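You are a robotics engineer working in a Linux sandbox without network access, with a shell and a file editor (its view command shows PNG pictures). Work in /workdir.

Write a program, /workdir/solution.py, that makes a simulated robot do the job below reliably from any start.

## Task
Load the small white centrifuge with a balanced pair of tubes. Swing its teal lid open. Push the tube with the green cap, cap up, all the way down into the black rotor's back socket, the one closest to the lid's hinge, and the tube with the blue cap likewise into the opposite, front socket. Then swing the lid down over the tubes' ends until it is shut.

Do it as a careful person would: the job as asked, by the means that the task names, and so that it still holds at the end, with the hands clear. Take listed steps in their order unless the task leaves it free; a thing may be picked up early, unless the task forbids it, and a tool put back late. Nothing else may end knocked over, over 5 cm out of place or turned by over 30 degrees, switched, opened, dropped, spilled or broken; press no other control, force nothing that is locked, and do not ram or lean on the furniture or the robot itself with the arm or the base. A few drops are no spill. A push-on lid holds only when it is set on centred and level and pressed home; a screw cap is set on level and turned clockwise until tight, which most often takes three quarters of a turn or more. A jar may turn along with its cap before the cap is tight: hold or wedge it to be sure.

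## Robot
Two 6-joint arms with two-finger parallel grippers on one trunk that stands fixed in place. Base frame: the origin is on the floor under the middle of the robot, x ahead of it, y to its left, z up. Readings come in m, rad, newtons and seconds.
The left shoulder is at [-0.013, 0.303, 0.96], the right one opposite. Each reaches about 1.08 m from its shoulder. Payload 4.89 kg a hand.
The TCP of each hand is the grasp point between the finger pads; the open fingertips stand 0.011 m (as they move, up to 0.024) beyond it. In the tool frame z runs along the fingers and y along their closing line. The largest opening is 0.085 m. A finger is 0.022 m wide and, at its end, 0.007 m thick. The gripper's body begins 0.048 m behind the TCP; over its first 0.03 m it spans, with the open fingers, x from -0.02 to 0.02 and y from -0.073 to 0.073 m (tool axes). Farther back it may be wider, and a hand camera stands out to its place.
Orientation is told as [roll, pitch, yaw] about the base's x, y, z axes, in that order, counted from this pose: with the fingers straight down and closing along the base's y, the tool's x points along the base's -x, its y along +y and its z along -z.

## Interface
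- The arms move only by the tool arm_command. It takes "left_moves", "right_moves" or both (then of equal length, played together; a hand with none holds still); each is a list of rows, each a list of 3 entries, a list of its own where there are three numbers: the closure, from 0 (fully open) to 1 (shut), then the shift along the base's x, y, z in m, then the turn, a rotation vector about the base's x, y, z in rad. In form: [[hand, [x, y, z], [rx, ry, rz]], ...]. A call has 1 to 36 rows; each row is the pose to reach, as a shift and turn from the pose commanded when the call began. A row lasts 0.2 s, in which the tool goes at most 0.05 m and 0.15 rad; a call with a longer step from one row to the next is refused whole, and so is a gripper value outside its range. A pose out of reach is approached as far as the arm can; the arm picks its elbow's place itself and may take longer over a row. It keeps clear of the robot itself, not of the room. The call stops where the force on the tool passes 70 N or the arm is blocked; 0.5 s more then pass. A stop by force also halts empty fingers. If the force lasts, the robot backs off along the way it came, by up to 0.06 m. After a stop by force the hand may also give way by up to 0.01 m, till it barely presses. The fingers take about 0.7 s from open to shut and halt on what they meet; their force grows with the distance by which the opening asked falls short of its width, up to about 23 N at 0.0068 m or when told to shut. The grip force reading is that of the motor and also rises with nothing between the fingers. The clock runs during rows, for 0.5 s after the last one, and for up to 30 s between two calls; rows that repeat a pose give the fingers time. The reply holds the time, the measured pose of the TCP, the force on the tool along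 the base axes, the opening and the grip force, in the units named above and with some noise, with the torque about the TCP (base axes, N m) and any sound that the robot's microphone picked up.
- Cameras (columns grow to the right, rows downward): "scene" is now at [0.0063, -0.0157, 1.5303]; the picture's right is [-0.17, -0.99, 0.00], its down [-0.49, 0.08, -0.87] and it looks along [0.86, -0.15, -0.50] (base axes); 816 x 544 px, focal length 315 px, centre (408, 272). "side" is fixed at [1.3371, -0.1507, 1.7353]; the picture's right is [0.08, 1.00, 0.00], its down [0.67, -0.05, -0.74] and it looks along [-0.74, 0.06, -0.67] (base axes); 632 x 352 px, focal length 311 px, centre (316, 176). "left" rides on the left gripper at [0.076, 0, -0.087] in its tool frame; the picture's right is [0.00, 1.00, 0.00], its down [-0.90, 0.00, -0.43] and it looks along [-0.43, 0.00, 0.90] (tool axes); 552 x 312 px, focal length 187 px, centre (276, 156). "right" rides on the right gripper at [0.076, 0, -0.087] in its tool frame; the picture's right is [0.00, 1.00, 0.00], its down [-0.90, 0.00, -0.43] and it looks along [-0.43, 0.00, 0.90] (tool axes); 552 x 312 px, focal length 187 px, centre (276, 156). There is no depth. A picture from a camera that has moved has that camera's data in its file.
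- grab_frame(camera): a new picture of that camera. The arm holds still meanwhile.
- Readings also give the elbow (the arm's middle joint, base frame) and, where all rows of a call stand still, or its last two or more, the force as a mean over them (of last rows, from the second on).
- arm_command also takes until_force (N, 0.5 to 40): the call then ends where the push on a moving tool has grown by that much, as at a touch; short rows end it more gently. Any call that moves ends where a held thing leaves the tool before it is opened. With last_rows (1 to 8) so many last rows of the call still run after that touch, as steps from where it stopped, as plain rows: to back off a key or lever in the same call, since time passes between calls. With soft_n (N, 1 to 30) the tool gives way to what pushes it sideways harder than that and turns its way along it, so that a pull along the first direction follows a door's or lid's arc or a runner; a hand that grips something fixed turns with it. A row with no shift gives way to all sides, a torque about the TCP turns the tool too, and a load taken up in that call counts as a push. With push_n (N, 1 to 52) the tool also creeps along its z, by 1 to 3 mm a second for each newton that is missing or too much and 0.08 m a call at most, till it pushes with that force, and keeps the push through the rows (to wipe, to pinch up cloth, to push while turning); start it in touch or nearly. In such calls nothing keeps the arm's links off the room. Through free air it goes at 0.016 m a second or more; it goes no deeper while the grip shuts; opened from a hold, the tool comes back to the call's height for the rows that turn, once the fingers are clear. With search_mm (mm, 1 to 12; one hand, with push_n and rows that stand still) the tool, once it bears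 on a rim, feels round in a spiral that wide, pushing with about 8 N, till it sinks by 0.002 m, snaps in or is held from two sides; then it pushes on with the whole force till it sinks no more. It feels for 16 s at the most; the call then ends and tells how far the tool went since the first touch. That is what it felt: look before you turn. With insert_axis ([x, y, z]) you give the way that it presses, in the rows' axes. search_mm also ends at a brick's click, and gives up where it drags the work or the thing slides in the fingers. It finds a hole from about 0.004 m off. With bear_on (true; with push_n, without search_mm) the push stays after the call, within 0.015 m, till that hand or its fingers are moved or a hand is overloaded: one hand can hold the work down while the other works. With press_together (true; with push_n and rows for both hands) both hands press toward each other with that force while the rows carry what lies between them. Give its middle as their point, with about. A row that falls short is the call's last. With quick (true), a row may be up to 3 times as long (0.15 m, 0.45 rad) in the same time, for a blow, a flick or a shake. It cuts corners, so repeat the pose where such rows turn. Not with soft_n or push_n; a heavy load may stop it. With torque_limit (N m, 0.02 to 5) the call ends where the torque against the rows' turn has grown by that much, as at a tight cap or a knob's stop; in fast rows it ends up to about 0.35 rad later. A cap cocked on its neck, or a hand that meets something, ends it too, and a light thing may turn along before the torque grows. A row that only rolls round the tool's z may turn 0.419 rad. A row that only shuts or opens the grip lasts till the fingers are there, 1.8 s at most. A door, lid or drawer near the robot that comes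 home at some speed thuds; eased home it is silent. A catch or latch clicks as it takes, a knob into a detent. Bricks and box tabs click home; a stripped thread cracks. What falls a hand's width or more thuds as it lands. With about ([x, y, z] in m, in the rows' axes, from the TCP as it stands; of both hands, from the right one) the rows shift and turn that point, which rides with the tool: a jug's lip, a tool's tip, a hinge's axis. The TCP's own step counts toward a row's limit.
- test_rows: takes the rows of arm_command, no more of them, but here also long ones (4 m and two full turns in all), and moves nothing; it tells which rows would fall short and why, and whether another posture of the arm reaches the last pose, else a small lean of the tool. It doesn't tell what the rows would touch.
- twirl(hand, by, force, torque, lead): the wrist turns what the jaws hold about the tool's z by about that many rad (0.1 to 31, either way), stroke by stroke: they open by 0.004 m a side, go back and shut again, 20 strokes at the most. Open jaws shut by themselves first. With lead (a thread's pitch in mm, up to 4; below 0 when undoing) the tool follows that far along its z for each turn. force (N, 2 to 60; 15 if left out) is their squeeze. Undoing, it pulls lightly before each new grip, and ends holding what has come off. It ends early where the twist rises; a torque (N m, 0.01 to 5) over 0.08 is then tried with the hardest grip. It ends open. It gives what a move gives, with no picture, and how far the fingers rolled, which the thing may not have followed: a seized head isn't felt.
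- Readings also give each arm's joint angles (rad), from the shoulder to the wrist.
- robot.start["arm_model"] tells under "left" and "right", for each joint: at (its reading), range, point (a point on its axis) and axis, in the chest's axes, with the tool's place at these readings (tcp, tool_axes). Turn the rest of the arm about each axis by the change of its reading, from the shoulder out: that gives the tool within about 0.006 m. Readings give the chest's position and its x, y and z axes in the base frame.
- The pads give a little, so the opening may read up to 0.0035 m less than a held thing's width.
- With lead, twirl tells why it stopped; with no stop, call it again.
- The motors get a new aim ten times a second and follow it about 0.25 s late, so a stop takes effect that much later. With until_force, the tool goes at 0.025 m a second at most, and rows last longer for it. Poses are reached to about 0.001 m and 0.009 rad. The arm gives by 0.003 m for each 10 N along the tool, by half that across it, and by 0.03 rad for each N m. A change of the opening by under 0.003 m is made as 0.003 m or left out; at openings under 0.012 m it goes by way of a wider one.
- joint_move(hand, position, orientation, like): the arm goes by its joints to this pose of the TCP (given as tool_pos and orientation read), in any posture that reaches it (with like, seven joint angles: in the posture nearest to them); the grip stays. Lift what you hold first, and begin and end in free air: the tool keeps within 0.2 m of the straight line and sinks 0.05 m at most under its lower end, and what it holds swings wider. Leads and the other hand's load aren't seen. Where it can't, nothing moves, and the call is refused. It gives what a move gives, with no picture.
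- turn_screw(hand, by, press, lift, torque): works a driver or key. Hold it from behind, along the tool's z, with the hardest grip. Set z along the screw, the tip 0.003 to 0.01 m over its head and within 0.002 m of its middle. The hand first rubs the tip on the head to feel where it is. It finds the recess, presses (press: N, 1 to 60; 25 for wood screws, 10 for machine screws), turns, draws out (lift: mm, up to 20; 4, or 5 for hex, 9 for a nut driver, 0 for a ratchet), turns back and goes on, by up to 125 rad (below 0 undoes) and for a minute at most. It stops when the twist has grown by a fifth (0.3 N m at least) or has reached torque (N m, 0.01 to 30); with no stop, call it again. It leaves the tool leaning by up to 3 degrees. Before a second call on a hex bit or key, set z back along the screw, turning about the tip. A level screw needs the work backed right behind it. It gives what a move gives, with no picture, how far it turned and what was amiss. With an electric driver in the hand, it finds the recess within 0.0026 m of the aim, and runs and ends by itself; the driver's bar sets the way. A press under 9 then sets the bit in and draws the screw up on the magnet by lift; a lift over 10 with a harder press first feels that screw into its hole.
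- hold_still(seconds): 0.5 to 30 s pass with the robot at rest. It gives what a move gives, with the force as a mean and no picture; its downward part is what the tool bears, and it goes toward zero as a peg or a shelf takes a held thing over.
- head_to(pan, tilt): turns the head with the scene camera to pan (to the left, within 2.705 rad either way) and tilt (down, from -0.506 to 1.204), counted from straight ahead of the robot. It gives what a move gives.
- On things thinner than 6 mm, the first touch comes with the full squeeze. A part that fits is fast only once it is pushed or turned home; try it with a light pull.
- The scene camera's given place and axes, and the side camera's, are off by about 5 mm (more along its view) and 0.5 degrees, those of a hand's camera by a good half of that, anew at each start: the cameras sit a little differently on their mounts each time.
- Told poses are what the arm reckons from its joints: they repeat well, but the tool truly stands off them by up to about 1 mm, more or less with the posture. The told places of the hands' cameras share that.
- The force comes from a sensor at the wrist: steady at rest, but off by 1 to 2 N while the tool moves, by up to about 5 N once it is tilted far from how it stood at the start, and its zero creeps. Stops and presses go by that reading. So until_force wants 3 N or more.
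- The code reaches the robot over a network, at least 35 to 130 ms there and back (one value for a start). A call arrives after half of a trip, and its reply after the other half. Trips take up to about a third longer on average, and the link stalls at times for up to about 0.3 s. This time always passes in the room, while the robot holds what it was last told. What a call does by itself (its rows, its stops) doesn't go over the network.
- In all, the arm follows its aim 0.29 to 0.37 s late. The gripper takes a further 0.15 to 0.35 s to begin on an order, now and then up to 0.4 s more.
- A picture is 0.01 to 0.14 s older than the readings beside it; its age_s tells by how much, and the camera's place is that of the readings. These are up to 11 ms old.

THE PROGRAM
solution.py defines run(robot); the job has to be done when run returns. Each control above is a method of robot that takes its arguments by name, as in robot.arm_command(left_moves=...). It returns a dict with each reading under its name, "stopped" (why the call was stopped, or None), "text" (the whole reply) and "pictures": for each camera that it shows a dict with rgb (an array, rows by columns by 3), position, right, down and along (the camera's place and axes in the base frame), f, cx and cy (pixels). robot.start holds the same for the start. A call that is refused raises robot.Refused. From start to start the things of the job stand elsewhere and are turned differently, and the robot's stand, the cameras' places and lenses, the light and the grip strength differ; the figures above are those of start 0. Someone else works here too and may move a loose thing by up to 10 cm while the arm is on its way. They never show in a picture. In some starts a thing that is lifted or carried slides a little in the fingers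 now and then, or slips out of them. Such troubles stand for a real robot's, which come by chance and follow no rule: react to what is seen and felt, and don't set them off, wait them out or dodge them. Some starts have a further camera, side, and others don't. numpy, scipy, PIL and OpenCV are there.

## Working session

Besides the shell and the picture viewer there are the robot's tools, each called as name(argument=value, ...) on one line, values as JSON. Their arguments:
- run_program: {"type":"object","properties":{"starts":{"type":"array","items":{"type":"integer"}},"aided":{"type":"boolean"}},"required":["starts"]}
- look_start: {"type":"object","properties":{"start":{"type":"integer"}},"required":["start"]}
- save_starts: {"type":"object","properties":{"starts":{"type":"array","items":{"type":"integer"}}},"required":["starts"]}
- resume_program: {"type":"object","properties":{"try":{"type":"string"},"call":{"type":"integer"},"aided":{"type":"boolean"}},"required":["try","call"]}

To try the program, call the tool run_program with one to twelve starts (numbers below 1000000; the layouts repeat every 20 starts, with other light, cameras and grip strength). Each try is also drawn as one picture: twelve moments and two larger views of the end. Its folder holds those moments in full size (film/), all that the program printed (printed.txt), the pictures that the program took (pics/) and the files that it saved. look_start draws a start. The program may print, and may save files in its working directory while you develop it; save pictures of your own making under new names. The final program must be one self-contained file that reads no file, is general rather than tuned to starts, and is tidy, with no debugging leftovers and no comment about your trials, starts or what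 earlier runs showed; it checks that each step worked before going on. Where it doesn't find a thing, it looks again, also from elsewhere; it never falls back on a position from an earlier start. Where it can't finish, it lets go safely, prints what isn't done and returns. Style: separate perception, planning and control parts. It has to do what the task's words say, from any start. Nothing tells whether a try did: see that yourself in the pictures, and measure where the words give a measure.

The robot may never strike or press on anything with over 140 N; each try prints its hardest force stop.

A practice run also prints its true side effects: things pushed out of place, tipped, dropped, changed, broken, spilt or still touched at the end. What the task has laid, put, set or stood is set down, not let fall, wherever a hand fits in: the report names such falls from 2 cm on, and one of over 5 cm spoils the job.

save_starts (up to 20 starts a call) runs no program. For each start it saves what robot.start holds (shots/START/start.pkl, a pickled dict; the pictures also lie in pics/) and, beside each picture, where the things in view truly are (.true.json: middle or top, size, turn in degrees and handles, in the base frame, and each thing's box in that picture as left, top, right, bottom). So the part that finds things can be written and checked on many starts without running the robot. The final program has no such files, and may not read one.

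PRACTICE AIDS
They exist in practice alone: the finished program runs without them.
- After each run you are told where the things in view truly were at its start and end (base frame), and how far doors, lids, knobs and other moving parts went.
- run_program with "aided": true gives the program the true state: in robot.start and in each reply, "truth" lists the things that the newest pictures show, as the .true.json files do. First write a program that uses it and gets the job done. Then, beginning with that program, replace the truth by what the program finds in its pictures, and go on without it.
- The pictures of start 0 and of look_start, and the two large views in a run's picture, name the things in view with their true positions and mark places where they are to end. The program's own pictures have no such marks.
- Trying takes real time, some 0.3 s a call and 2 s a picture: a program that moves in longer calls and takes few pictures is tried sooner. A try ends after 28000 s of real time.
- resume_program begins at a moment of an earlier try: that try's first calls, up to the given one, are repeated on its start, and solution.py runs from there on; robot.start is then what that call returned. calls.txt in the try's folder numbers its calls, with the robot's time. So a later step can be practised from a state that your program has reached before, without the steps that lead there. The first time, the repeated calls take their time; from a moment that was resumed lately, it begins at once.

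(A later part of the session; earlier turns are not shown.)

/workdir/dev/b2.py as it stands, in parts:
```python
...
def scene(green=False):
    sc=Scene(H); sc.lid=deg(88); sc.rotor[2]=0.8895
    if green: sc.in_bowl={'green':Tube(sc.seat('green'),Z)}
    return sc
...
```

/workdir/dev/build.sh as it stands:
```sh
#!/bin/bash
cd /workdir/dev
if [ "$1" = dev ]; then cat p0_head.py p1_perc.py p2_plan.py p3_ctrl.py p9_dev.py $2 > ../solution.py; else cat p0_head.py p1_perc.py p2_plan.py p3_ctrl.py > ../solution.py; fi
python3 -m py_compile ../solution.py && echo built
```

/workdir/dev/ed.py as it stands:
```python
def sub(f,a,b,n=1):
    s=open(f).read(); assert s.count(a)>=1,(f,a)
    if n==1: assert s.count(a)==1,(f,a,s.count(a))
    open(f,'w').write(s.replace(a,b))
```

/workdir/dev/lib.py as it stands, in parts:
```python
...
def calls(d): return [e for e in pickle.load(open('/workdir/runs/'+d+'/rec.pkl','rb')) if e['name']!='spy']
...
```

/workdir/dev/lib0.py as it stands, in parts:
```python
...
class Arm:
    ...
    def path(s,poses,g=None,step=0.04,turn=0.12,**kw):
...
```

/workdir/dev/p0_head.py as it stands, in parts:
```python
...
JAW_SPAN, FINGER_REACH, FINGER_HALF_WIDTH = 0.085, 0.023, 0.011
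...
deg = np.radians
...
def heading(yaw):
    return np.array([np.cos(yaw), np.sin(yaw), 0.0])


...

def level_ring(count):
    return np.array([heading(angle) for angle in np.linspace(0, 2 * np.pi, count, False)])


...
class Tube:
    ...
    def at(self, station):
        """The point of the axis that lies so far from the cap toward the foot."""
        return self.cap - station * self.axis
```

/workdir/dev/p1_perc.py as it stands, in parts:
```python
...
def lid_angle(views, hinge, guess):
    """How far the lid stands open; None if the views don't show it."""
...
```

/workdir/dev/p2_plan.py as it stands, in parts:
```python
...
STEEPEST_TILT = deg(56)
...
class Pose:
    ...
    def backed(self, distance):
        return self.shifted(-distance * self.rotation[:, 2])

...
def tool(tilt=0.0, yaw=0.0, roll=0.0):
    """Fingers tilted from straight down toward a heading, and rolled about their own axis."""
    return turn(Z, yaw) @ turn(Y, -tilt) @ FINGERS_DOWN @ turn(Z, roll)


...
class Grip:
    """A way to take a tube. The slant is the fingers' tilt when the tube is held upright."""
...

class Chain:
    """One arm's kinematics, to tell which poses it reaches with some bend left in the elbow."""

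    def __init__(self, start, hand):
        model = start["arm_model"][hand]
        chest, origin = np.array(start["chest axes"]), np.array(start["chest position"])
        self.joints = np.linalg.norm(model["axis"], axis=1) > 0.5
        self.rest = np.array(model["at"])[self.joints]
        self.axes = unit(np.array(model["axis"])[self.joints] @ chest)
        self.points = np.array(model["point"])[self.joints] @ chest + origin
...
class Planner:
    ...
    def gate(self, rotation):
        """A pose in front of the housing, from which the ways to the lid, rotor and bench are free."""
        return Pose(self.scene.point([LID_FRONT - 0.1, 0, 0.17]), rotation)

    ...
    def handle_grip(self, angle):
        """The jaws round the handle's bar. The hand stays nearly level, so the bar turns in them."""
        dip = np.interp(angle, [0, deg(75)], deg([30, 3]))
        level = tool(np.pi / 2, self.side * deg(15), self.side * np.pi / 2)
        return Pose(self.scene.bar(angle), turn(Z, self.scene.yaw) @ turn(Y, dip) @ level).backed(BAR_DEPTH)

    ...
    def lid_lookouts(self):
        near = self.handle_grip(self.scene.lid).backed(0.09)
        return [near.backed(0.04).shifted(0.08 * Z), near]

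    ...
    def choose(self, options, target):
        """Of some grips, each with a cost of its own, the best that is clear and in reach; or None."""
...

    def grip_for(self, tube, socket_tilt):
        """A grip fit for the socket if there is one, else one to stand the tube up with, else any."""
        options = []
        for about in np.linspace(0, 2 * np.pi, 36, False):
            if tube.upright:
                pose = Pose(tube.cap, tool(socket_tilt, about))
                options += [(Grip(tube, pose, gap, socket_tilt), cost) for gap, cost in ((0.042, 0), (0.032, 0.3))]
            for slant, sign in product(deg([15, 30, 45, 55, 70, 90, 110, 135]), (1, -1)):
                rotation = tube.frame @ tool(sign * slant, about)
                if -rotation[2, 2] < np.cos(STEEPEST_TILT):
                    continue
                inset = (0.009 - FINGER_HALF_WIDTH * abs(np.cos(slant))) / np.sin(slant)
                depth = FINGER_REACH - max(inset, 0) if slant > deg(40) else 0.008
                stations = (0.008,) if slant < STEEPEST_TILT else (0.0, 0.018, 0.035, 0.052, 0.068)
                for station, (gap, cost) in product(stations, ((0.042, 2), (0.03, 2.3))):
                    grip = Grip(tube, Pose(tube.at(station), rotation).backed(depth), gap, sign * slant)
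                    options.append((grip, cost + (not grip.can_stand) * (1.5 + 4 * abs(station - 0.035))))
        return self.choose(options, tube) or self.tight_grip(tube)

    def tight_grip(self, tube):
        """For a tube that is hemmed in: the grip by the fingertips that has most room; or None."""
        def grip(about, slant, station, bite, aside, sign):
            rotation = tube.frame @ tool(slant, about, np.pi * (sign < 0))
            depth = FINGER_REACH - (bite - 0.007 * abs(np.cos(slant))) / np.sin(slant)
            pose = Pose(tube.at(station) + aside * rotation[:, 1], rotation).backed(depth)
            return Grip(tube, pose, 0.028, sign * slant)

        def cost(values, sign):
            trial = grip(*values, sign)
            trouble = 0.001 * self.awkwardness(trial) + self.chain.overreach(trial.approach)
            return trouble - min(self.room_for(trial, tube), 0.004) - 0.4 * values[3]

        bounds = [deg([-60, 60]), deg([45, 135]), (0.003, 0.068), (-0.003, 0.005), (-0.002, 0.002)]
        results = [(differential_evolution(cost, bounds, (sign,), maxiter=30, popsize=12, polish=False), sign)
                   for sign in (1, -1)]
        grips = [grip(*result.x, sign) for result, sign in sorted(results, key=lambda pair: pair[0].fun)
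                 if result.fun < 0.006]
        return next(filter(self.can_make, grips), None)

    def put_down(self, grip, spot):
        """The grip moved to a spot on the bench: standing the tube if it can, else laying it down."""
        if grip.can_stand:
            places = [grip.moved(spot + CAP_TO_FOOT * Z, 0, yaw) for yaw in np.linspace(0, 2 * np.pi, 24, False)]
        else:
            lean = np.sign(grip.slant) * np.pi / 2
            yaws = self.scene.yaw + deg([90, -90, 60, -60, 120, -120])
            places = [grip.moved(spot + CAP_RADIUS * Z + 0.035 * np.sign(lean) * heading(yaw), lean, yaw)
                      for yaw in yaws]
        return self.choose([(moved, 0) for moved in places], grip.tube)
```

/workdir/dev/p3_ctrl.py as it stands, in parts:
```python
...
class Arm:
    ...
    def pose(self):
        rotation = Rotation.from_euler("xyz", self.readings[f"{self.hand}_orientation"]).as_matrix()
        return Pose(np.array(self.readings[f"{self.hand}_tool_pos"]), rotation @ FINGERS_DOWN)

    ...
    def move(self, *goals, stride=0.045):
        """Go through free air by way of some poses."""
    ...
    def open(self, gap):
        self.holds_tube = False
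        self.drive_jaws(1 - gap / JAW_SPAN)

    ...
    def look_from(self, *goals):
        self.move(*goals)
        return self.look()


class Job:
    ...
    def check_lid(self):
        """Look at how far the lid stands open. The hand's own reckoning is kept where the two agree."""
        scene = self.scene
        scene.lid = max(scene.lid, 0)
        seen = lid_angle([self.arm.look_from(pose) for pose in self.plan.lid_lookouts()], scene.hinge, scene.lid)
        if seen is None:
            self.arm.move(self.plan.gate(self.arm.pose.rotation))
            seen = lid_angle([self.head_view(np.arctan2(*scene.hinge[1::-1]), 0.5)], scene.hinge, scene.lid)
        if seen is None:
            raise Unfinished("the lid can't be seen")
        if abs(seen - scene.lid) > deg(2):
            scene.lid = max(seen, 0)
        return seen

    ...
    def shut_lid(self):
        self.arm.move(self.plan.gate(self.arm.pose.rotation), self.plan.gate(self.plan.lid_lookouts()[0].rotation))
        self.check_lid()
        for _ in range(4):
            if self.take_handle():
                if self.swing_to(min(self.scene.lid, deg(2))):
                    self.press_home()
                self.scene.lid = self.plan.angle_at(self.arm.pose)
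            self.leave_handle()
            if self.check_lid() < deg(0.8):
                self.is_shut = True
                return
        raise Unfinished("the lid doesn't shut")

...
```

```bash
cd /workdir/dev && cat > /tmp/e.py <<'E'
from ed import sub
f='p2_plan.py'
s=open(f).read()
a=s.index("    def grip_for(self, tube, socket_tilt):"); b=s.index("    def tight_grip(self, tube):")
s=s[:a]+'''    def grip_for(self, tube, socket_tilt):
        """A grip fit for the socket if there is one, else one to stand the tube up with, else any."""
        options = [*socket_grips(tube, socket_tilt), *slanted_grips(tube)]
        return self.choose(options, tube) or self.tight_grip(tube)

'''+s[b:]
s=s.replace('''class Chain:
''','''def socket_grips(tube, tilt):
    """Grips round an upright tube's cap with the tilt that its socket needs, each with its cost."""
    if tube.upright:
        for about, (gap, cost) in product(full_turn(36), ((0.042, 0), (0.032, 0.3))):
            yield Grip(tube, Pose(tube.cap, tool(tilt, about)), gap, tilt), cost


def slanted_grips(tube):
    """Grips by the fingertips at any slant to a tube, each with its cost."""
    for about, slant, sign in product(full_turn(36), deg([15, 30, 45, 55, 70, 90, 110, 135]), (1, -1)):
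        rotation = tube.frame @ tool(sign * slant, about)
        if -rotation[2, 2] < np.cos(STEEPEST_TILT):
            continue
        inset = (0.009 - FINGER_HALF_WIDTH * abs(np.cos(slant))) / np.sin(slant)
        depth = FINGER_REACH - max(inset, 0) if slant > deg(40) else 0.008
        stations = (0.008,) if slant < STEEPEST_TILT else (0.0, 0.018, 0.035, 0.052, 0.068)
        for station, (gap, cost) in product(stations, ((0.042, 2), (0.03, 2.3))):
            grip = Grip(tube, Pose(tube.at(station), rotation).backed(depth), gap, sign * slant)
            yield grip, cost + (not grip.can_stand) * (1.5 + 4 * abs(station - 0.035))


class Chain:
''')
open(f,'w').write(s)
sub(f,"for yaw in np.linspace(0, 2 * np.pi, 24, False)]","for yaw in full_turn(24)]")
sub(f,'''        def grip(about, slant, station, bite, aside, sign):
''','''        def grip(about, slant, station, bite, aside, sign):
            """The bite is how far the fingertips reach past the tube's axis."""
''')
sub('p0_head.py','''def level_ring(count):
    return np.array([heading(angle) for angle in np.linspace(0, 2 * np.pi, count, False)])
''','''def full_turn(count):
    return np.linspace(0, 2 * np.pi, count, False)


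def level_ring(count):
    return np.array([heading(angle) for angle in full_turn(count)])
''')
f='p3_ctrl.py'
sub(f,'''        seen = lid_angle([self.arm.look_from(pose) for pose in self.plan.lid_lookouts()], scene.hinge, scene.lid)
''','''        views = [self.arm.look_from(pose) for pose in self.plan.lid_lookouts()]
        seen = lid_angle(views, scene.hinge, scene.lid)
''')
sub(f,'''        self.arm.move(self.plan.gate(self.arm.pose.rotation), self.plan.gate(self.plan.lid_lookouts()[0].rotation))
''','''        level = self.plan.handle_grip(self.scene.lid).rotation
        self.arm.move(self.plan.gate(self.arm.pose.rotation), self.plan.gate(level))
''')
E
PYTHONPATH=. python3 /tmp/e.py; awk 'length>110{print FILENAME":"FNR": "$0}' p[0-3]_*.py; ./build.sh dev
```

```text
built
```

run_program(starts=[152,166,113,40,41,42,43,44,45,47,48,49], aided=true)

```text
start 152: the program ran to its end; ended at 408 s after 191 calls; force stops 0; side effects: none; picture: runs/025_start152/film.png
truly, at the start (base frame, m): centrifuge lid middle [0.885, -0.1, 0.957], turned to -0.0 degrees (shut 0.0, open 95.0); suspension tube middle [0.615, -0.14, 0.787], turned 180.0 degrees; suspension tube middle [0.615, -0.02, 0.787], turned 180.0 degrees
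truly, at the end (base frame, m): centrifuge lid middle [0.885, -0.1, 0.957], turned to 0.0 degrees (shut 0.0, open 95.0); suspension tube middle [0.942, -0.1, 0.892], turned 134.0 degrees; suspension tube middle [0.818, -0.1, 0.892], turned -164.0 degrees; centrifuge timer dial middle [0.677, -0.17, 0.826], turned to 0.0 degrees (shut 0.0, open 120.0); suspension tube middle [0.615, -0.1, 0.787], turned 162.0 degrees; centrifuge start key middle [0.664, -0.04, 0.802], slid to -0.0 (shut 0.0, open 0.003); suspension tube middle [0.615, -0.06, 0.787], turned -170.0 degrees; spin rack middle [0.615, -0.08, 0.76], turned -90.0 degrees; mortar middle [0.7, -0.38, 0.785], turned 180.0 degrees; pestle middle [0.45, -0.36, 0.759], turned -70.0 degrees
truly, parts that move: centrifuge lid turns from 0 (shut) to 95 (open) degrees: -0 at the start, -0 to 88.3 on the way, 0 at the end; centrifuge timer dial turns from 0 (shut) to 120 (open) degrees: 0 at the start, 0 to 0 on the way, 0 at the end; centrifuge start key slides from 0 (shut) to 3 (open) mm: -0 at the start, -0 to -0 on the way, -0 at the end; planetary mill timer dial turns from 0 (shut) to 120 (open) degrees: 0 at the start, 0 to 0 on the way, 0 at the end; powder bench breaker lever turns from -28 (shut) to 28 (open) degrees: 28 at the start, 28 to 28 on the way, 28 at the end; powder bench breaker test key slides from 0 (shut) to 3 (open) mm: -0 at the start, -0 to -0 on the way, -0 at the end; centrifuge rotor turns from 0 (shut) to 360 (open) degrees: 0 at the start, -0.1 to 0 on the way, -0.1 at the end; milling pedestal second drawer slides from 0 (shut) to 330 (open) mm: 0 at the start, 0 to 0 on the way, 0 at the end

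start 166: the program ran to its end; ended at 256 s after 134 calls; force stops 0; side effects: none; picture: runs/025_start166/film.png
truly, at the start (base frame, m): centrifuge lid middle [0.885, -0.15, 0.957], turned to -0.0 degrees (shut 0.0, open 95.0); suspension tube middle [0.365, -0.19, 0.787], turned 180.0 degrees; suspension tube middle [0.365, -0.07, 0.787], turned 180.0 degrees
truly, at the end (base frame, m): centrifuge lid middle [0.885, -0.15, 0.957], turned to 0.0 degrees (shut 0.0, open 95.0); suspension tube middle [0.942, -0.15, 0.892], turned 90.0 degrees; suspension tube middle [0.818, -0.15, 0.892], turned 100.0 degrees; centrifuge timer dial middle [0.677, -0.22, 0.826], turned to -0.0 degrees (shut 0.0, open 120.0); centrifuge start key middle [0.664, -0.09, 0.802], slid to -0.0 (shut 0.0, open 0.003); suspension tube middle [0.365, -0.15, 0.787], turned 162.0 degrees; suspension tube middle [0.365, -0.11, 0.787], turned -170.0 degrees; spin rack middle [0.365, -0.13, 0.76], turned -90.0 degrees; mortar middle [0.7, -0.43, 0.785], turned 180.0 degrees; centrifuge power switch middle [0.8, 0.018, 0.795], turned to -7.0 degrees (shut -7.0, open 7.0); pestle middle [0.45, -0.41, 0.759], turned -70.0 degrees
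truly, parts that move: centrifuge lid turns from 0 (shut) to 95 (open) degrees: -0 at the start, -0 to 88.9 on the way, 0 at the end; centrifuge timer dial turns from 0 (shut) to 120 (open) degrees: -0 at the start, -0 to -0 on the way, -0 at the end; centrifuge start key slides from 0 (shut) to 3 (open) mm: -0 at the start, -0 to -0 on the way, -0 at the end; centrifuge power switch turns from -7 (shut) to 7 (open) degrees: -7 at the start, -7 to -7 on the way, -7 at the end; planetary mill timer dial turns from 0 (shut) to 120 (open) degrees: -0 at the start, -0 to -0 on the way, -0 at the end; centrifuge rotor turns from 0 (shut) to 360 (open) degrees: 0 at the start, -0.3 to 0 on the way, -0.3 at the end; milling pedestal second drawer slides from 0 (shut) to 330 (open) mm: 0 at the start, 0 to 0 on the way, 0 at the end

start 113: the program ran to its end; ended at 262 s after 135 calls; force stops 0; side effects: none; picture: runs/025_start113/film.png
truly, at the start (base frame, m): centrifuge lid middle [0.885, -0.15, 0.957], turned to -0.0 degrees (shut 0.0, open 95.0); suspension tube middle [0.547, -0.19, 0.787], turned -180.0 degrees; suspension tube middle [0.547, -0.07, 0.787], turned -180.0 degrees
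truly, at the end (base frame, m): centrifuge lid middle [0.885, -0.15, 0.957], turned to 0.0 degrees (shut 0.0, open 95.0); suspension tube middle [0.941, -0.151, 0.892], turned 90.0 degrees; suspension tube middle [0.818, -0.151, 0.892], turned 101.0 degrees; centrifuge timer dial middle [0.677, -0.22, 0.826], turned to 0.0 degrees (shut 0.0, open 120.0); suspension tube middle [0.547, -0.15, 0.787], turned 162.0 degrees; centrifuge start key middle [0.664, -0.09, 0.802], slid to -0.0 (shut 0.0, open 0.003); suspension tube middle [0.547, -0.11, 0.787], turned -170.0 degrees; spin rack middle [0.547, -0.13, 0.76], turned -90.0 degrees; mortar middle [0.7, -0.43, 0.785], turned 180.0 degrees; pestle middle [0.45, -0.41, 0.759], turned -70.0 degrees
truly, parts that move: centrifuge lid turns from 0 (shut) to 95 (open) degrees: -0 at the start, -0 to 88.1 on the way, 0 at the end; centrifuge timer dial turns from 0 (shut) to 120 (open) degrees: 0 at the start, 0 to 0 on the way, 0 at the end; centrifuge start key slides from 0 (shut) to 3 (open) mm: -0 at the start, -0 to -0 on the way, -0 at the end; planetary mill timer dial turns from 0 (shut) to 120 (open) degrees: 0 at the start, 0 to 0 on the way, 0 at the end; centrifuge rotor turns from 0 (shut) to 360 (open) degrees: 0 at the start, -0.1 to 0.4 on the way, -0.1 at the end; milling pedestal second drawer slides from 0 (shut) to 330 (open) mm: 0 at the start, 0 to 0 on the way, 0 at the end; centrifuge power switch turns from -7 (shut) to 7 (open) degrees: -7 at the start, -7 to -7 on the way, -7 at the end

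start 40: the program ran to its end; ended at 275 s after 140 calls; force stops 0; side effects: none; picture: runs/025_start40/film.png
truly, at the start (base frame, m): centrifuge lid middle [0.935, -0.15, 0.957], turned to -0.0 degrees (shut 0.0, open 95.0); suspension tube middle [0.594, -0.19, 0.787], turned 180.0 degrees; suspension tube middle [0.594, -0.07, 0.787], turned 180.0 degrees
truly, at the end (base frame, m): centrifuge lid middle [0.935, -0.15, 0.957], turned to -0.0 degrees (shut 0.0, open 95.0); suspension tube middle [0.991, -0.15, 0.892], turned 103.0 degrees; suspension tube middle [0.869, -0.152, 0.892], turned 104.0 degrees; centrifuge timer dial middle [0.727, -0.22, 0.826], turned to 0.0 degrees (shut 0.0, open 120.0); suspension tube middle [0.594, -0.15, 0.787], turned 162.0 degrees; centrifuge start key middle [0.714, -0.09, 0.802], slid to -0.0 (shut 0.0, open 0.003); suspension tube middle [0.594, -0.11, 0.787], turned -170.0 degrees; spin rack middle [0.594, -0.13, 0.76], turned -90.0 degrees; mortar middle [0.75, -0.43, 0.785], turned 180.0 degrees; pestle middle [0.5, -0.41, 0.759], turned -70.0 degrees
truly, parts that move: centrifuge lid turns from 0 (shut) to 95 (open) degrees: -0 at the start, -0 to 82.5 on the way, -0 at the end; centrifuge timer dial turns from 0 (shut) to 120 (open) degrees: 0 at the start, 0 to 0 on the way, 0 at the end; centrifuge start key slides from 0 (shut) to 3 (open) mm: -0 at the start, -0 to -0 on the way, -0 at the end; planetary mill timer dial turns from 0 (shut) to 120 (open) degrees: -0 at the start, -0 to -0 on the way, -0 at the end; centrifuge rotor turns from 0 (shut) to 360 (open) degrees: 0 at the start, 0 to 0.8 on the way, 0.3 at the end; milling pedestal second drawer slides from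 0 (shut) to 330 (open) mm: 0 at the start, 0 to 0 on the way, 0 at the end; centrifuge power switch turns from -7 (shut) to 7 (open) degrees: -7 at the start, -7 to -7 on the way, -7 at the end

start 41: the program ran to its end; ended at 261 s after 132 calls; force stops 0; side effects: none; picture: runs/025_start41/film.png
truly, at the start (base frame, m): centrifuge lid middle [0.885, -0.05, 0.957], turned to -0.0 degrees (shut 0.0, open 95.0); suspension tube middle [0.47, -0.05, 0.787], turned -180.0 degrees; suspension tube middle [0.47, 0.07, 0.787], turned -180.0 degrees
truly, at the end (base frame, m): centrifuge lid middle [0.885, -0.05, 0.957], turned to 0.0 degrees (shut 0.0, open 95.0); suspension tube middle [0.943, -0.05, 0.892], turned 90.0 degrees; suspension tube middle [0.819, -0.05, 0.892], turned 100.0 degrees; centrifuge timer dial middle [0.677, -0.12, 0.826], turned to 0.0 degrees (shut 0.0, open 120.0); centrifuge start key middle [0.664, 0.01, 0.802], slid to -0.0 (shut 0.0, open 0.003); suspension tube middle [0.47, -0.01, 0.787], turned 162.0 degrees; suspension tube middle [0.47, 0.03, 0.787], turned -170.0 degrees; spin rack middle [0.47, 0.01, 0.76], turned -90.0 degrees; mortar middle [0.7, -0.33, 0.785], turned 180.0 degrees; pestle middle [0.45, -0.31, 0.759], turned -70.0 degrees
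truly, parts that move: centrifuge lid turns from 0 (shut) to 95 (open) degrees: -0 at the start, -0 to 85.3 on the way, 0 at the end; centrifuge timer dial turns from 0 (shut) to 120 (open) degrees: 0 at the start, 0 to 0 on the way, 0 at the end; centrifuge start key slides from 0 (shut) to 3 (open) mm: -0 at the start, -0 to -0 on the way, -0 at the end; planetary mill timer dial turns from 0 (shut) to 120 (open) degrees: -0 at the start, -0 to -0 on the way, -0 at the end; powder bench breaker lever turns from -28 (shut) to 28 (open) degrees: 28 at the start, 28 to 28 on the way, 28 at the end; centrifuge rotor turns from 0 (shut) to 360 (open) degrees: 0 at the start, 0 to 0.4 on the way, 0.2 at the end; milling pedestal second drawer slides from 0 (shut) to 330 (open) mm: 0 at the start, 0 to 0 on the way, 0 at the end; centrifuge power switch turns from -7 (shut) to 7 (open) degrees: -7 at the start, -7 to -7 on the way, -7 at the end

start 42: the program ran to its end; ended at 253 s after 133 calls; force stops 0; side effects: none; picture: runs/025_start42/film.png
truly, at the start (base frame, m): centrifuge lid middle [0.885, -0.15, 0.957], turned to -0.0 degrees (shut 0.0, open 95.0); suspension tube middle [0.47, -0.246, 0.787], turned 180.0 degrees; suspension tube middle [0.47, -0.126, 0.787], turned 180.0 degrees
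truly, at the end (base frame, m): centrifuge lid middle [0.885, -0.15, 0.957], turned to -0.0 degrees (shut 0.0, open 95.0); suspension tube middle [0.942, -0.15, 0.892], turned -100.0 degrees; suspension tube middle [0.819, -0.15, 0.892], turned 102.0 degrees; centrifuge timer dial middle [0.677, -0.22, 0.826], turned to 0.0 degrees (shut 0.0, open 120.0); centrifuge start key middle [0.664, -0.09, 0.802], slid to -0.0 (shut 0.0, open 0.003); suspension tube middle [0.47, -0.166, 0.787], turned -170.0 degrees; suspension tube middle [0.47, -0.206, 0.787], turned 162.0 degrees; spin rack middle [0.47, -0.186, 0.76], turned -90.0 degrees; mortar middle [0.7, -0.43, 0.785], turned 180.0 degrees; pestle middle [0.45, -0.41, 0.759], turned -70.0 degrees
truly, parts that move: centrifuge lid turns from 0 (shut) to 95 (open) degrees: -0 at the start, -0 to 88.6 on the way, -0 at the end; centrifuge timer dial turns from 0 (shut) to 120 (open) degrees: 0 at the start, 0 to 0 on the way, 0 at the end; centrifuge start key slides from 0 (shut) to 3 (open) mm: -0 at the start, -0 to -0 on the way, -0 at the end; planetary mill timer dial turns from 0 (shut) to 120 (open) degrees: -0 at the start, -0 to -0 on the way, -0 at the end; powder bench breaker lever turns from -28 (shut) to 28 (open) degrees: 28 at the start, 28 to 28 on the way, 28 at the end; centrifuge rotor turns from 0 (shut) to 360 (open) degrees: 0 at the start, 0 to 0.4 on the way, 0.4 at the end; milling pedestal second drawer slides from 0 (shut) to 330 (open) mm: 0 at the start, 0 to 0 on the way, 0 at the end

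start 43: the program ran to its end; ended at 266 s after 135 calls; force stops 0; side effects: none; picture: runs/025_start43/film.png
truly, at the start (base frame, m): centrifuge lid middle [0.885, -0.1, 0.957], turned to -0.0 degrees (shut 0.0, open 95.0); suspension tube middle [0.342, -0.14, 0.787], turned 180.0 degrees; suspension tube middle [0.342, -0.02, 0.787], turned 180.0 degrees
truly, at the end (base frame, m): centrifuge lid middle [0.885, -0.1, 0.957], turned to 0.0 degrees (shut 0.0, open 95.0); suspension tube middle [0.939, -0.101, 0.892], turned 99.0 degrees; suspension tube middle [0.817, -0.1, 0.892], turned 100.0 degrees; centrifuge timer dial middle [0.677, -0.17, 0.826], turned to 0.0 degrees (shut 0.0, open 120.0); centrifuge start key middle [0.664, -0.04, 0.802], slid to -0.0 (shut 0.0, open 0.003); suspension tube middle [0.342, -0.1, 0.787], turned 162.0 degrees; suspension tube middle [0.342, -0.06, 0.787], turned -170.0 degrees; mortar middle [0.7, -0.38, 0.785], turned 180.0 degrees; spin rack middle [0.342, -0.08, 0.76], turned -90.0 degrees; pestle middle [0.45, -0.36, 0.759], turned -70.0 degrees
truly, parts that move: centrifuge lid turns from 0 (shut) to 95 (open) degrees: -0 at the start, -0 to 88.3 on the way, 0 at the end; centrifuge timer dial turns from 0 (shut) to 120 (open) degrees: 0 at the start, 0 to 0 on the way, 0 at the end; centrifuge start key slides from 0 (shut) to 3 (open) mm: -0 at the start, -0 to -0 on the way, -0 at the end; planetary mill timer dial turns from 0 (shut) to 120 (open) degrees: 0 at the start, 0 to 0 on the way, 0 at the end; centrifuge rotor turns from 0 (shut) to 360 (open) degrees: 0 at the start, 0 to 0.7 on the way, 0 at the end

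start 44: the program ran to its end; ended at 267 s after 133 calls; force stops 0; side effects: none; picture: runs/025_start44/film.png
truly, at the start (base frame, m): centrifuge lid middle [0.885, -0.15, 0.957], turned to -0.0 degrees (shut 0.0, open 95.0); suspension tube middle [0.47, -0.241, 0.787], turned -180.0 degrees; suspension tube middle [0.47, -0.121, 0.787], turned -180.0 degrees
truly, at the end (base frame, m): centrifuge lid middle [0.885, -0.15, 0.957], turned to 0.0 degrees (shut 0.0, open 95.0); suspension tube middle [0.941, -0.15, 0.892], turned -100.0 degrees; suspension tube middle [0.819, -0.151, 0.892], turned 101.0 degrees; centrifuge timer dial middle [0.677, -0.22, 0.826], turned to 0.0 degrees (shut 0.0, open 120.0); centrifuge start key middle [0.664, -0.09, 0.802], slid to -0.0 (shut 0.0, open 0.003); suspension tube middle [0.47, -0.201, 0.787], turned 162.0 degrees; suspension tube middle [0.47, -0.161, 0.787], turned -170.0 degrees; spin rack middle [0.47, -0.181, 0.76], turned -90.0 degrees; mortar middle [0.7, -0.43, 0.785], turned 180.0 degrees; pestle middle [0.45, -0.41, 0.759], turned -70.0 degrees
truly, parts that move: centrifuge lid turns from 0 (shut) to 95 (open) degrees: -0 at the start, -0 to 88.4 on the way, 0 at the end; centrifuge timer dial turns from 0 (shut) to 120 (open) degrees: 0 at the start, 0 to 0 on the way, 0 at the end; centrifuge start key slides from 0 (shut) to 3 (open) mm: -0 at the start, -0 to -0 on the way, -0 at the end; planetary mill timer dial turns from 0 (shut) to 120 (open) degrees: 0 at the start, 0 to 0 on the way, 0 at the end; centrifuge rotor turns from 0 (shut) to 360 (open) degrees: 0 at the start, -0.1 to 0.1 on the way, -0.1 at the end; milling pedestal second drawer slides from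 0 (shut) to 330 (open) mm: 0 at the start, 0 to 0 on the way, 0 at the end

start 45: the program ran to its end; ended at 366 s after 183 calls; force stops 0; side effects: none; picture: runs/025_start45/film.png
truly, at the start (base frame, m): centrifuge lid middle [0.885, -0.15, 0.957], turned to -0.0 degrees (shut 0.0, open 95.0); suspension tube middle [0.427, -0.19, 0.787], turned 180.0 degrees; suspension tube middle [0.427, -0.07, 0.787], turned 180.0 degrees
truly, at the end (base frame, m): centrifuge lid middle [0.885, -0.15, 0.957], turned to 0.0 degrees (shut 0.0, open 95.0); suspension tube middle [0.941, -0.151, 0.892], turned 78.0 degrees; suspension tube middle [0.818, -0.15, 0.892], turned 76.0 degrees; centrifuge timer dial middle [0.677, -0.22, 0.826], turned to -0.0 degrees (shut 0.0, open 120.0); centrifuge start key middle [0.664, -0.09, 0.802], slid to -0.0 (shut 0.0, open 0.003); suspension tube middle [0.427, -0.15, 0.787], turned 162.0 degrees; suspension tube middle [0.427, -0.11, 0.787], turned -170.0 degrees; spin rack middle [0.427, -0.13, 0.76], turned -90.0 degrees; mortar middle [0.7, -0.43, 0.785], turned 180.0 degrees; pestle middle [0.45, -0.41, 0.759], turned -70.0 degrees
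truly, parts that move: centrifuge lid turns from 0 (shut) to 95 (open) degrees: -0 at the start, -0 to 88.6 on the way, 0 at the end; centrifuge timer dial turns from 0 (shut) to 120 (open) degrees: -0 at the start, -0 to -0 on the way, -0 at the end; centrifuge start key slides from 0 (shut) to 3 (open) mm: -0 at the start, -0 to -0 on the way, -0 at the end; planetary mill timer dial turns from 0 (shut) to 120 (open) degrees: 0 at the start, 0 to 0 on the way, 0 at the end; centrifuge rotor turns from 0 (shut) to 360 (open) degrees: 0 at the start, -0.2 to 0.1 on the way, -0.2 at the end; milling pedestal second drawer slides from 0 (shut) to 330 (open) mm: 0 at the start, 0 to 0 on the way, 0 at the end

start 47: the program ran to its end; ended at 263 s after 134 calls; force stops 0; side effects: none; picture: runs/025_start47/film.png
truly, at the start (base frame, m): centrifuge lid middle [0.885, -0.15, 0.957], turned to -0.0 degrees (shut 0.0, open 95.0); suspension tube middle [0.533, -0.19, 0.787], turned 180.0 degrees; suspension tube middle [0.533, -0.07, 0.787], turned 180.0 degrees
truly, at the end (base frame, m): centrifuge lid middle [0.885, -0.15, 0.957], turned to -0.0 degrees (shut 0.0, open 95.0); suspension tube middle [0.94, -0.152, 0.892], turned -105.0 degrees; suspension tube middle [0.818, -0.152, 0.892], turned 100.0 degrees; centrifuge timer dial middle [0.677, -0.22, 0.826], turned to 0.0 degrees (shut 0.0, open 120.0); suspension tube middle [0.533, -0.15, 0.787], turned 162.0 degrees; centrifuge start key middle [0.664, -0.09, 0.802], slid to -0.0 (shut 0.0, open 0.003); suspension tube middle [0.533, -0.11, 0.787], turned -170.0 degrees; spin rack middle [0.533, -0.13, 0.76], turned -90.0 degrees; mortar middle [0.7, -0.43, 0.785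], turned 180.0 degrees; pestle middle [0.45, -0.41, 0.759], turned -70.0 degrees
truly, parts that move: centrifuge lid turns from 0 (shut) to 95 (open) degrees: -0 at the start, -0 to 88.4 on the way, -0 at the end; centrifuge timer dial turns from 0 (shut) to 120 (open) degrees: 0 at the start, 0 to 0 on the way, 0 at the end; centrifuge start key slides from 0 (shut) to 3 (open) mm: -0 at the start, -0 to -0 on the way, -0 at the end; planetary mill timer dial turns from 0 (shut) to 120 (open) degrees: 0 at the start, 0 to 0 on the way, 0 at the end; powder bench breaker lever turns from -28 (shut) to 28 (open) degrees: 28 at the start, 28 to 28 on the way, 28 at the end; centrifuge rotor turns from 0 (shut) to 360 (open) degrees: 0 at the start, -0.2 to 0.3 on the way, -0.2 at the end; milling pedestal second drawer slides from 0 (shut) to 330 (open) mm: 0 at the start, 0 to 0 on the way, 0 at the end; centrifuge power switch turns from -7 (shut) to 7 (open) degrees: -7 at the start, -7 to -7 on the way, -7 at the end

start 48: the program ran to its end; ended at 470 s after 218 calls; force stops 0; side effects: none; picture: runs/025_start48/film.png
truly, at the start (base frame, m): centrifuge lid middle [0.885, -0.2, 0.957], turned to -0.0 degrees (shut 0.0, open 95.0); suspension tube middle [0.47, -0.142, 0.787], turned 180.0 degrees; suspension tube middle [0.47, -0.022, 0.787], turned 180.0 degrees
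truly, at the end (base frame, m): centrifuge lid middle [0.885, -0.2, 0.957], turned to 0.0 degrees (shut 0.0, open 95.0); suspension tube middle [0.94, -0.2, 0.892], turned -105.0 degrees; suspension tube middle [0.818, -0.201, 0.892], turned 44.0 degrees; centrifuge timer dial middle [0.677, -0.27, 0.826], turned to -0.0 degrees (shut 0.0, open 120.0); centrifuge start key middle [0.664, -0.14, 0.802], slid to -0.0 (shut 0.0, open 0.003); suspension tube middle [0.47, -0.102, 0.787], turned 162.0 degrees; suspension tube middle [0.47, -0.062, 0.787], turned -171.0 degrees; spin rack middle [0.47, -0.082, 0.76], turned -90.0 degrees; mortar middle [0.7, -0.48, 0.785], turned 180.0 degrees; centrifuge power switch middle [0.8, -0.032, 0.795], turned to -7.0 degrees (shut -7.0, open 7.0); pestle middle [0.45, -0.46, 0.759], turned -70.0 degrees
truly, parts that move: centrifuge lid turns from 0 (shut) to 95 (open) degrees: -0 at the start, -0 to 88.3 on the way, 0 at the end; centrifuge timer dial turns from 0 (shut) to 120 (open) degrees: -0 at the start, -0 to -0 on the way, -0 at the end; centrifuge start key slides from 0 (shut) to 3 (open) mm: -0 at the start, -0 to -0 on the way, -0 at the end; centrifuge power switch turns from -7 (shut) to 7 (open) degrees: -7 at the start, -7 to -7 on the way, -7 at the end; planetary mill timer dial turns from 0 (shut) to 120 (open) degrees: 0 at the start, 0 to 0 on the way, 0 at the end; centrifuge rotor turns from 0 (shut) to 360 (open) degrees: 0 at the start, 0 to 0.6 on the way, 0.1 at the end; milling pedestal second drawer slides from 0 (shut) to 330 (open) mm: 0 at the start, 0 to 0 on the way, 0 at the end

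start 49: the program ran to its end; ended at 318 s after 158 calls; force stops 0; side effects: none; picture: runs/025_start49/film.png
truly, at the start (base frame, m): centrifuge lid middle [0.885, -0.2, 0.957], turned to -0.0 degrees (shut 0.0, open 95.0); suspension tube middle [0.47, -0.334, 0.787], turned 180.0 degrees; suspension tube middle [0.47, -0.214, 0.787], turned 180.0 degrees
truly, at the end (base frame, m): centrifuge lid middle [0.885, -0.2, 0.957], turned to 0.0 degrees (shut 0.0, open 95.0); suspension tube middle [0.942, -0.2, 0.892], turned -101.0 degrees; suspension tube middle [0.818, -0.2, 0.892], turned 104.0 degrees; centrifuge timer dial middle [0.677, -0.27, 0.826], turned to 0.0 degrees (shut 0.0, open 120.0); centrifuge start key middle [0.664, -0.14, 0.802], slid to -0.0 (shut 0.0, open 0.003); suspension tube middle [0.47, -0.254, 0.787], turned -170.0 degrees; suspension tube middle [0.47, -0.294, 0.787], turned 162.0 degrees; spin rack middle [0.47, -0.274, 0.76], turned -90.0 degrees; mortar middle [0.7, -0.48, 0.785], turned 180.0 degrees; centrifuge power switch middle [0.8, -0.032, 0.795], turned to -7.0 degrees (shut -7.0, open 7.0); pestle middle [0.45, -0.46, 0.759], turned -70.0 degrees
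truly, parts that move: centrifuge lid turns from 0 (shut) to 95 (open) degrees: -0 at the start, -0 to 88.4 on the way, 0 at the end; centrifuge timer dial turns from 0 (shut) to 120 (open) degrees: 0 at the start, 0 to 0 on the way, 0 at the end; centrifuge start key slides from 0 (shut) to 3 (open) mm: -0 at the start, -0 to -0 on the way, -0 at the end; centrifuge power switch turns from -7 (shut) to 7 (open) degrees: -7 at the start, -7 to -7 on the way, -7 at the end; planetary mill timer dial turns from 0 (shut) to 120 (open) degrees: -0 at the start, -0 to -0 on the way, -0 at the end; centrifuge rotor turns from 0 (shut) to 360 (open) degrees: 0 at the start, 0 to 0.4 on the way, 0.4 at the end; milling pedestal second drawer slides from 0 (shut) to 330 (open) mm: 0 at the start, 0 to 0 on the way, 0 at the end
```

```bash
cd /workdir/dev && python3 ev.py 025_start45 025_start48 025_start49 | cut -c1-270; python3 - <<'E'
from lib import *
import glob,os
for d in sorted(glob.glob('../runs/025_*')):
    d=os.path.basename(d); r=calls(d); out=[]
    for n,e in enumerate(r):
        if e['name']=='arm_command' and 'push_home' in e['stack']:
            h='right' if 'right_moves' in e['kw'] else 'left'; out.append(np.round(e['reply'][h+'_tool_pos'],4).tolist())
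    print(d,out)
E
```

```text
/025_start45 8 open_lid lid:88.9 
   34 inspect_rotor 41 search_bench g[ 0.427 -0.189  0.823](1.9) grip:18 52 pick 58 insert 60 push_home 
   63 inspect_rotor g[ 0.941 -0.15   0.928](1.7) 70 search_bench b[ 0.427 -0.07   0.823](1.9) grip:15 81 pick 87 insert !!87 stopped in row 5 (right hand): the held thing left the tool; the comma 
   88 inspect_rotor g[ 0.94  -0.15   0.928](1.7) 95 search_bench b[ 0.428 -0.07   0.823](1.9) grip:15 106 pick 112 insert !!112 stopped in row 5 (right hand): the held thing left the tool; the comma 
   113 inspect_rotor g[ 0.941 -0.15   0.927](1.7) 120 search_bench b[ 0.428 -0.068  0.823](1.9) grip:15 131 pick 137 insert 139 push_home 
   142 inspect_rotor g[ 0.94  -0.15   0.928](1.7) b[ 0.818 -0.149  0.928](1.6) 
   149 shut_lid lid:89.2 lid:-0.5
/025_start48 8 open_lid lid:88.1 
   34 inspect_rotor 41 search_bench g[ 0.468 -0.142  0.823](1.9) grip:15 52 pick 58 insert 60 push_home 
   63 inspect_rotor g[ 0.939 -0.199  0.928](1.5) 70 search_bench b[ 0.468 -0.022  0.823](1.7) grip:15 81 pick 87 insert !!87 stopped in row 24 (right hand): the held thing left the tool; the comm 
   88 inspect_rotor g[ 0.939 -0.198  0.928](1.6) 95 search_bench b[ 0.517 -0.161  0.751][-0.98 -0.19 -0.  ](1.9) grip:-90 106 pick 112 set_down 
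   116 inspect_rotor g[ 0.939 -0.199  0.928](1.5) 123 search_bench b[ 0.482 -0.315  0.751][-0.5  -0.86  0.  ](1.8) grip:55 134 pick 141 set_down 
   145 inspect_rotor g[ 0.939 -0.198  0.928](1.5) 153 search_bench b[ 0.408 -0.245  0.818](1.8) grip:15 164 pick 170 insert 172 push_home 
   175 inspect_rotor g[ 0.939 -0.199  0.928](1.6) b[ 0.817 -0.2    0.928](1.7) 
   182 shut_lid lid:88.4 lid:-0.4
/025_start49 8 open_lid lid:88.2 
   34 inspect_rotor 41 search_bench g[ 0.47  -0.334  0.824](1.9) grip:15 52 pick 58 insert 60 push_home 
   63 inspect_rotor g[ 0.942 -0.2    0.929](1.7) 70 search_bench b[ 0.47  -0.214  0.825](1.9) grip:15 81 pick 87 insert !!87 stopped in row 9 (right hand): the held thing left the tool; the comma 
   88 inspect_rotor g[ 0.943 -0.2    0.929](1.7) 95 search_bench b[ 0.469 -0.214  0.824](1.9) grip:15 106 pick 112 insert 114 push_home 
   117 inspect_rotor g[ 0.942 -0.2    0.929](1.7) b[ 0.819 -0.199  0.929](1.7) 
   124 shut_lid lid:88.6 lid:-0.5
025_start113 [[0.9415, -0.1504, 0.9284], [0.8179, -0.1506, 0.9272]]
025_start152 [[0.942, -0.1009, 0.929], [0.8197, -0.1005, 0.9297]]
025_start166 [[0.9416, -0.1501, 0.9286], [0.8171, -0.1501, 0.9289]]
025_start40 [[0.9952, -0.1498, 0.9294], [0.8681, -0.1515, 0.9307]]
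025_start41 [[0.9424, -0.0502, 0.9281], [0.8184, -0.0501, 0.9283]]
025_start42 [[0.9424, -0.15, 0.9295], [0.8187, -0.1498, 0.929]]
025_start43 [[0.9408, -0.1009, 0.928], [0.8165, -0.1005, 0.9281]]
025_start44 [[0.943, -0.1508, 0.9287], [0.8188, -0.1514, 0.9285]]
025_start45 [[0.9422, -0.1503, 0.9286], [0.8179, -0.1496, 0.9273]]
025_start47 [[0.9412, -0.1518, 0.9324], [0.8179, -0.1522, 0.93]]
025_start48 [[0.9397, -0.1989, 0.936], [0.817, -0.2007, 0.929]]
025_start49 [[0.9415, -0.2006, 0.929], [0.8181, -0.2002, 0.9303]]
```

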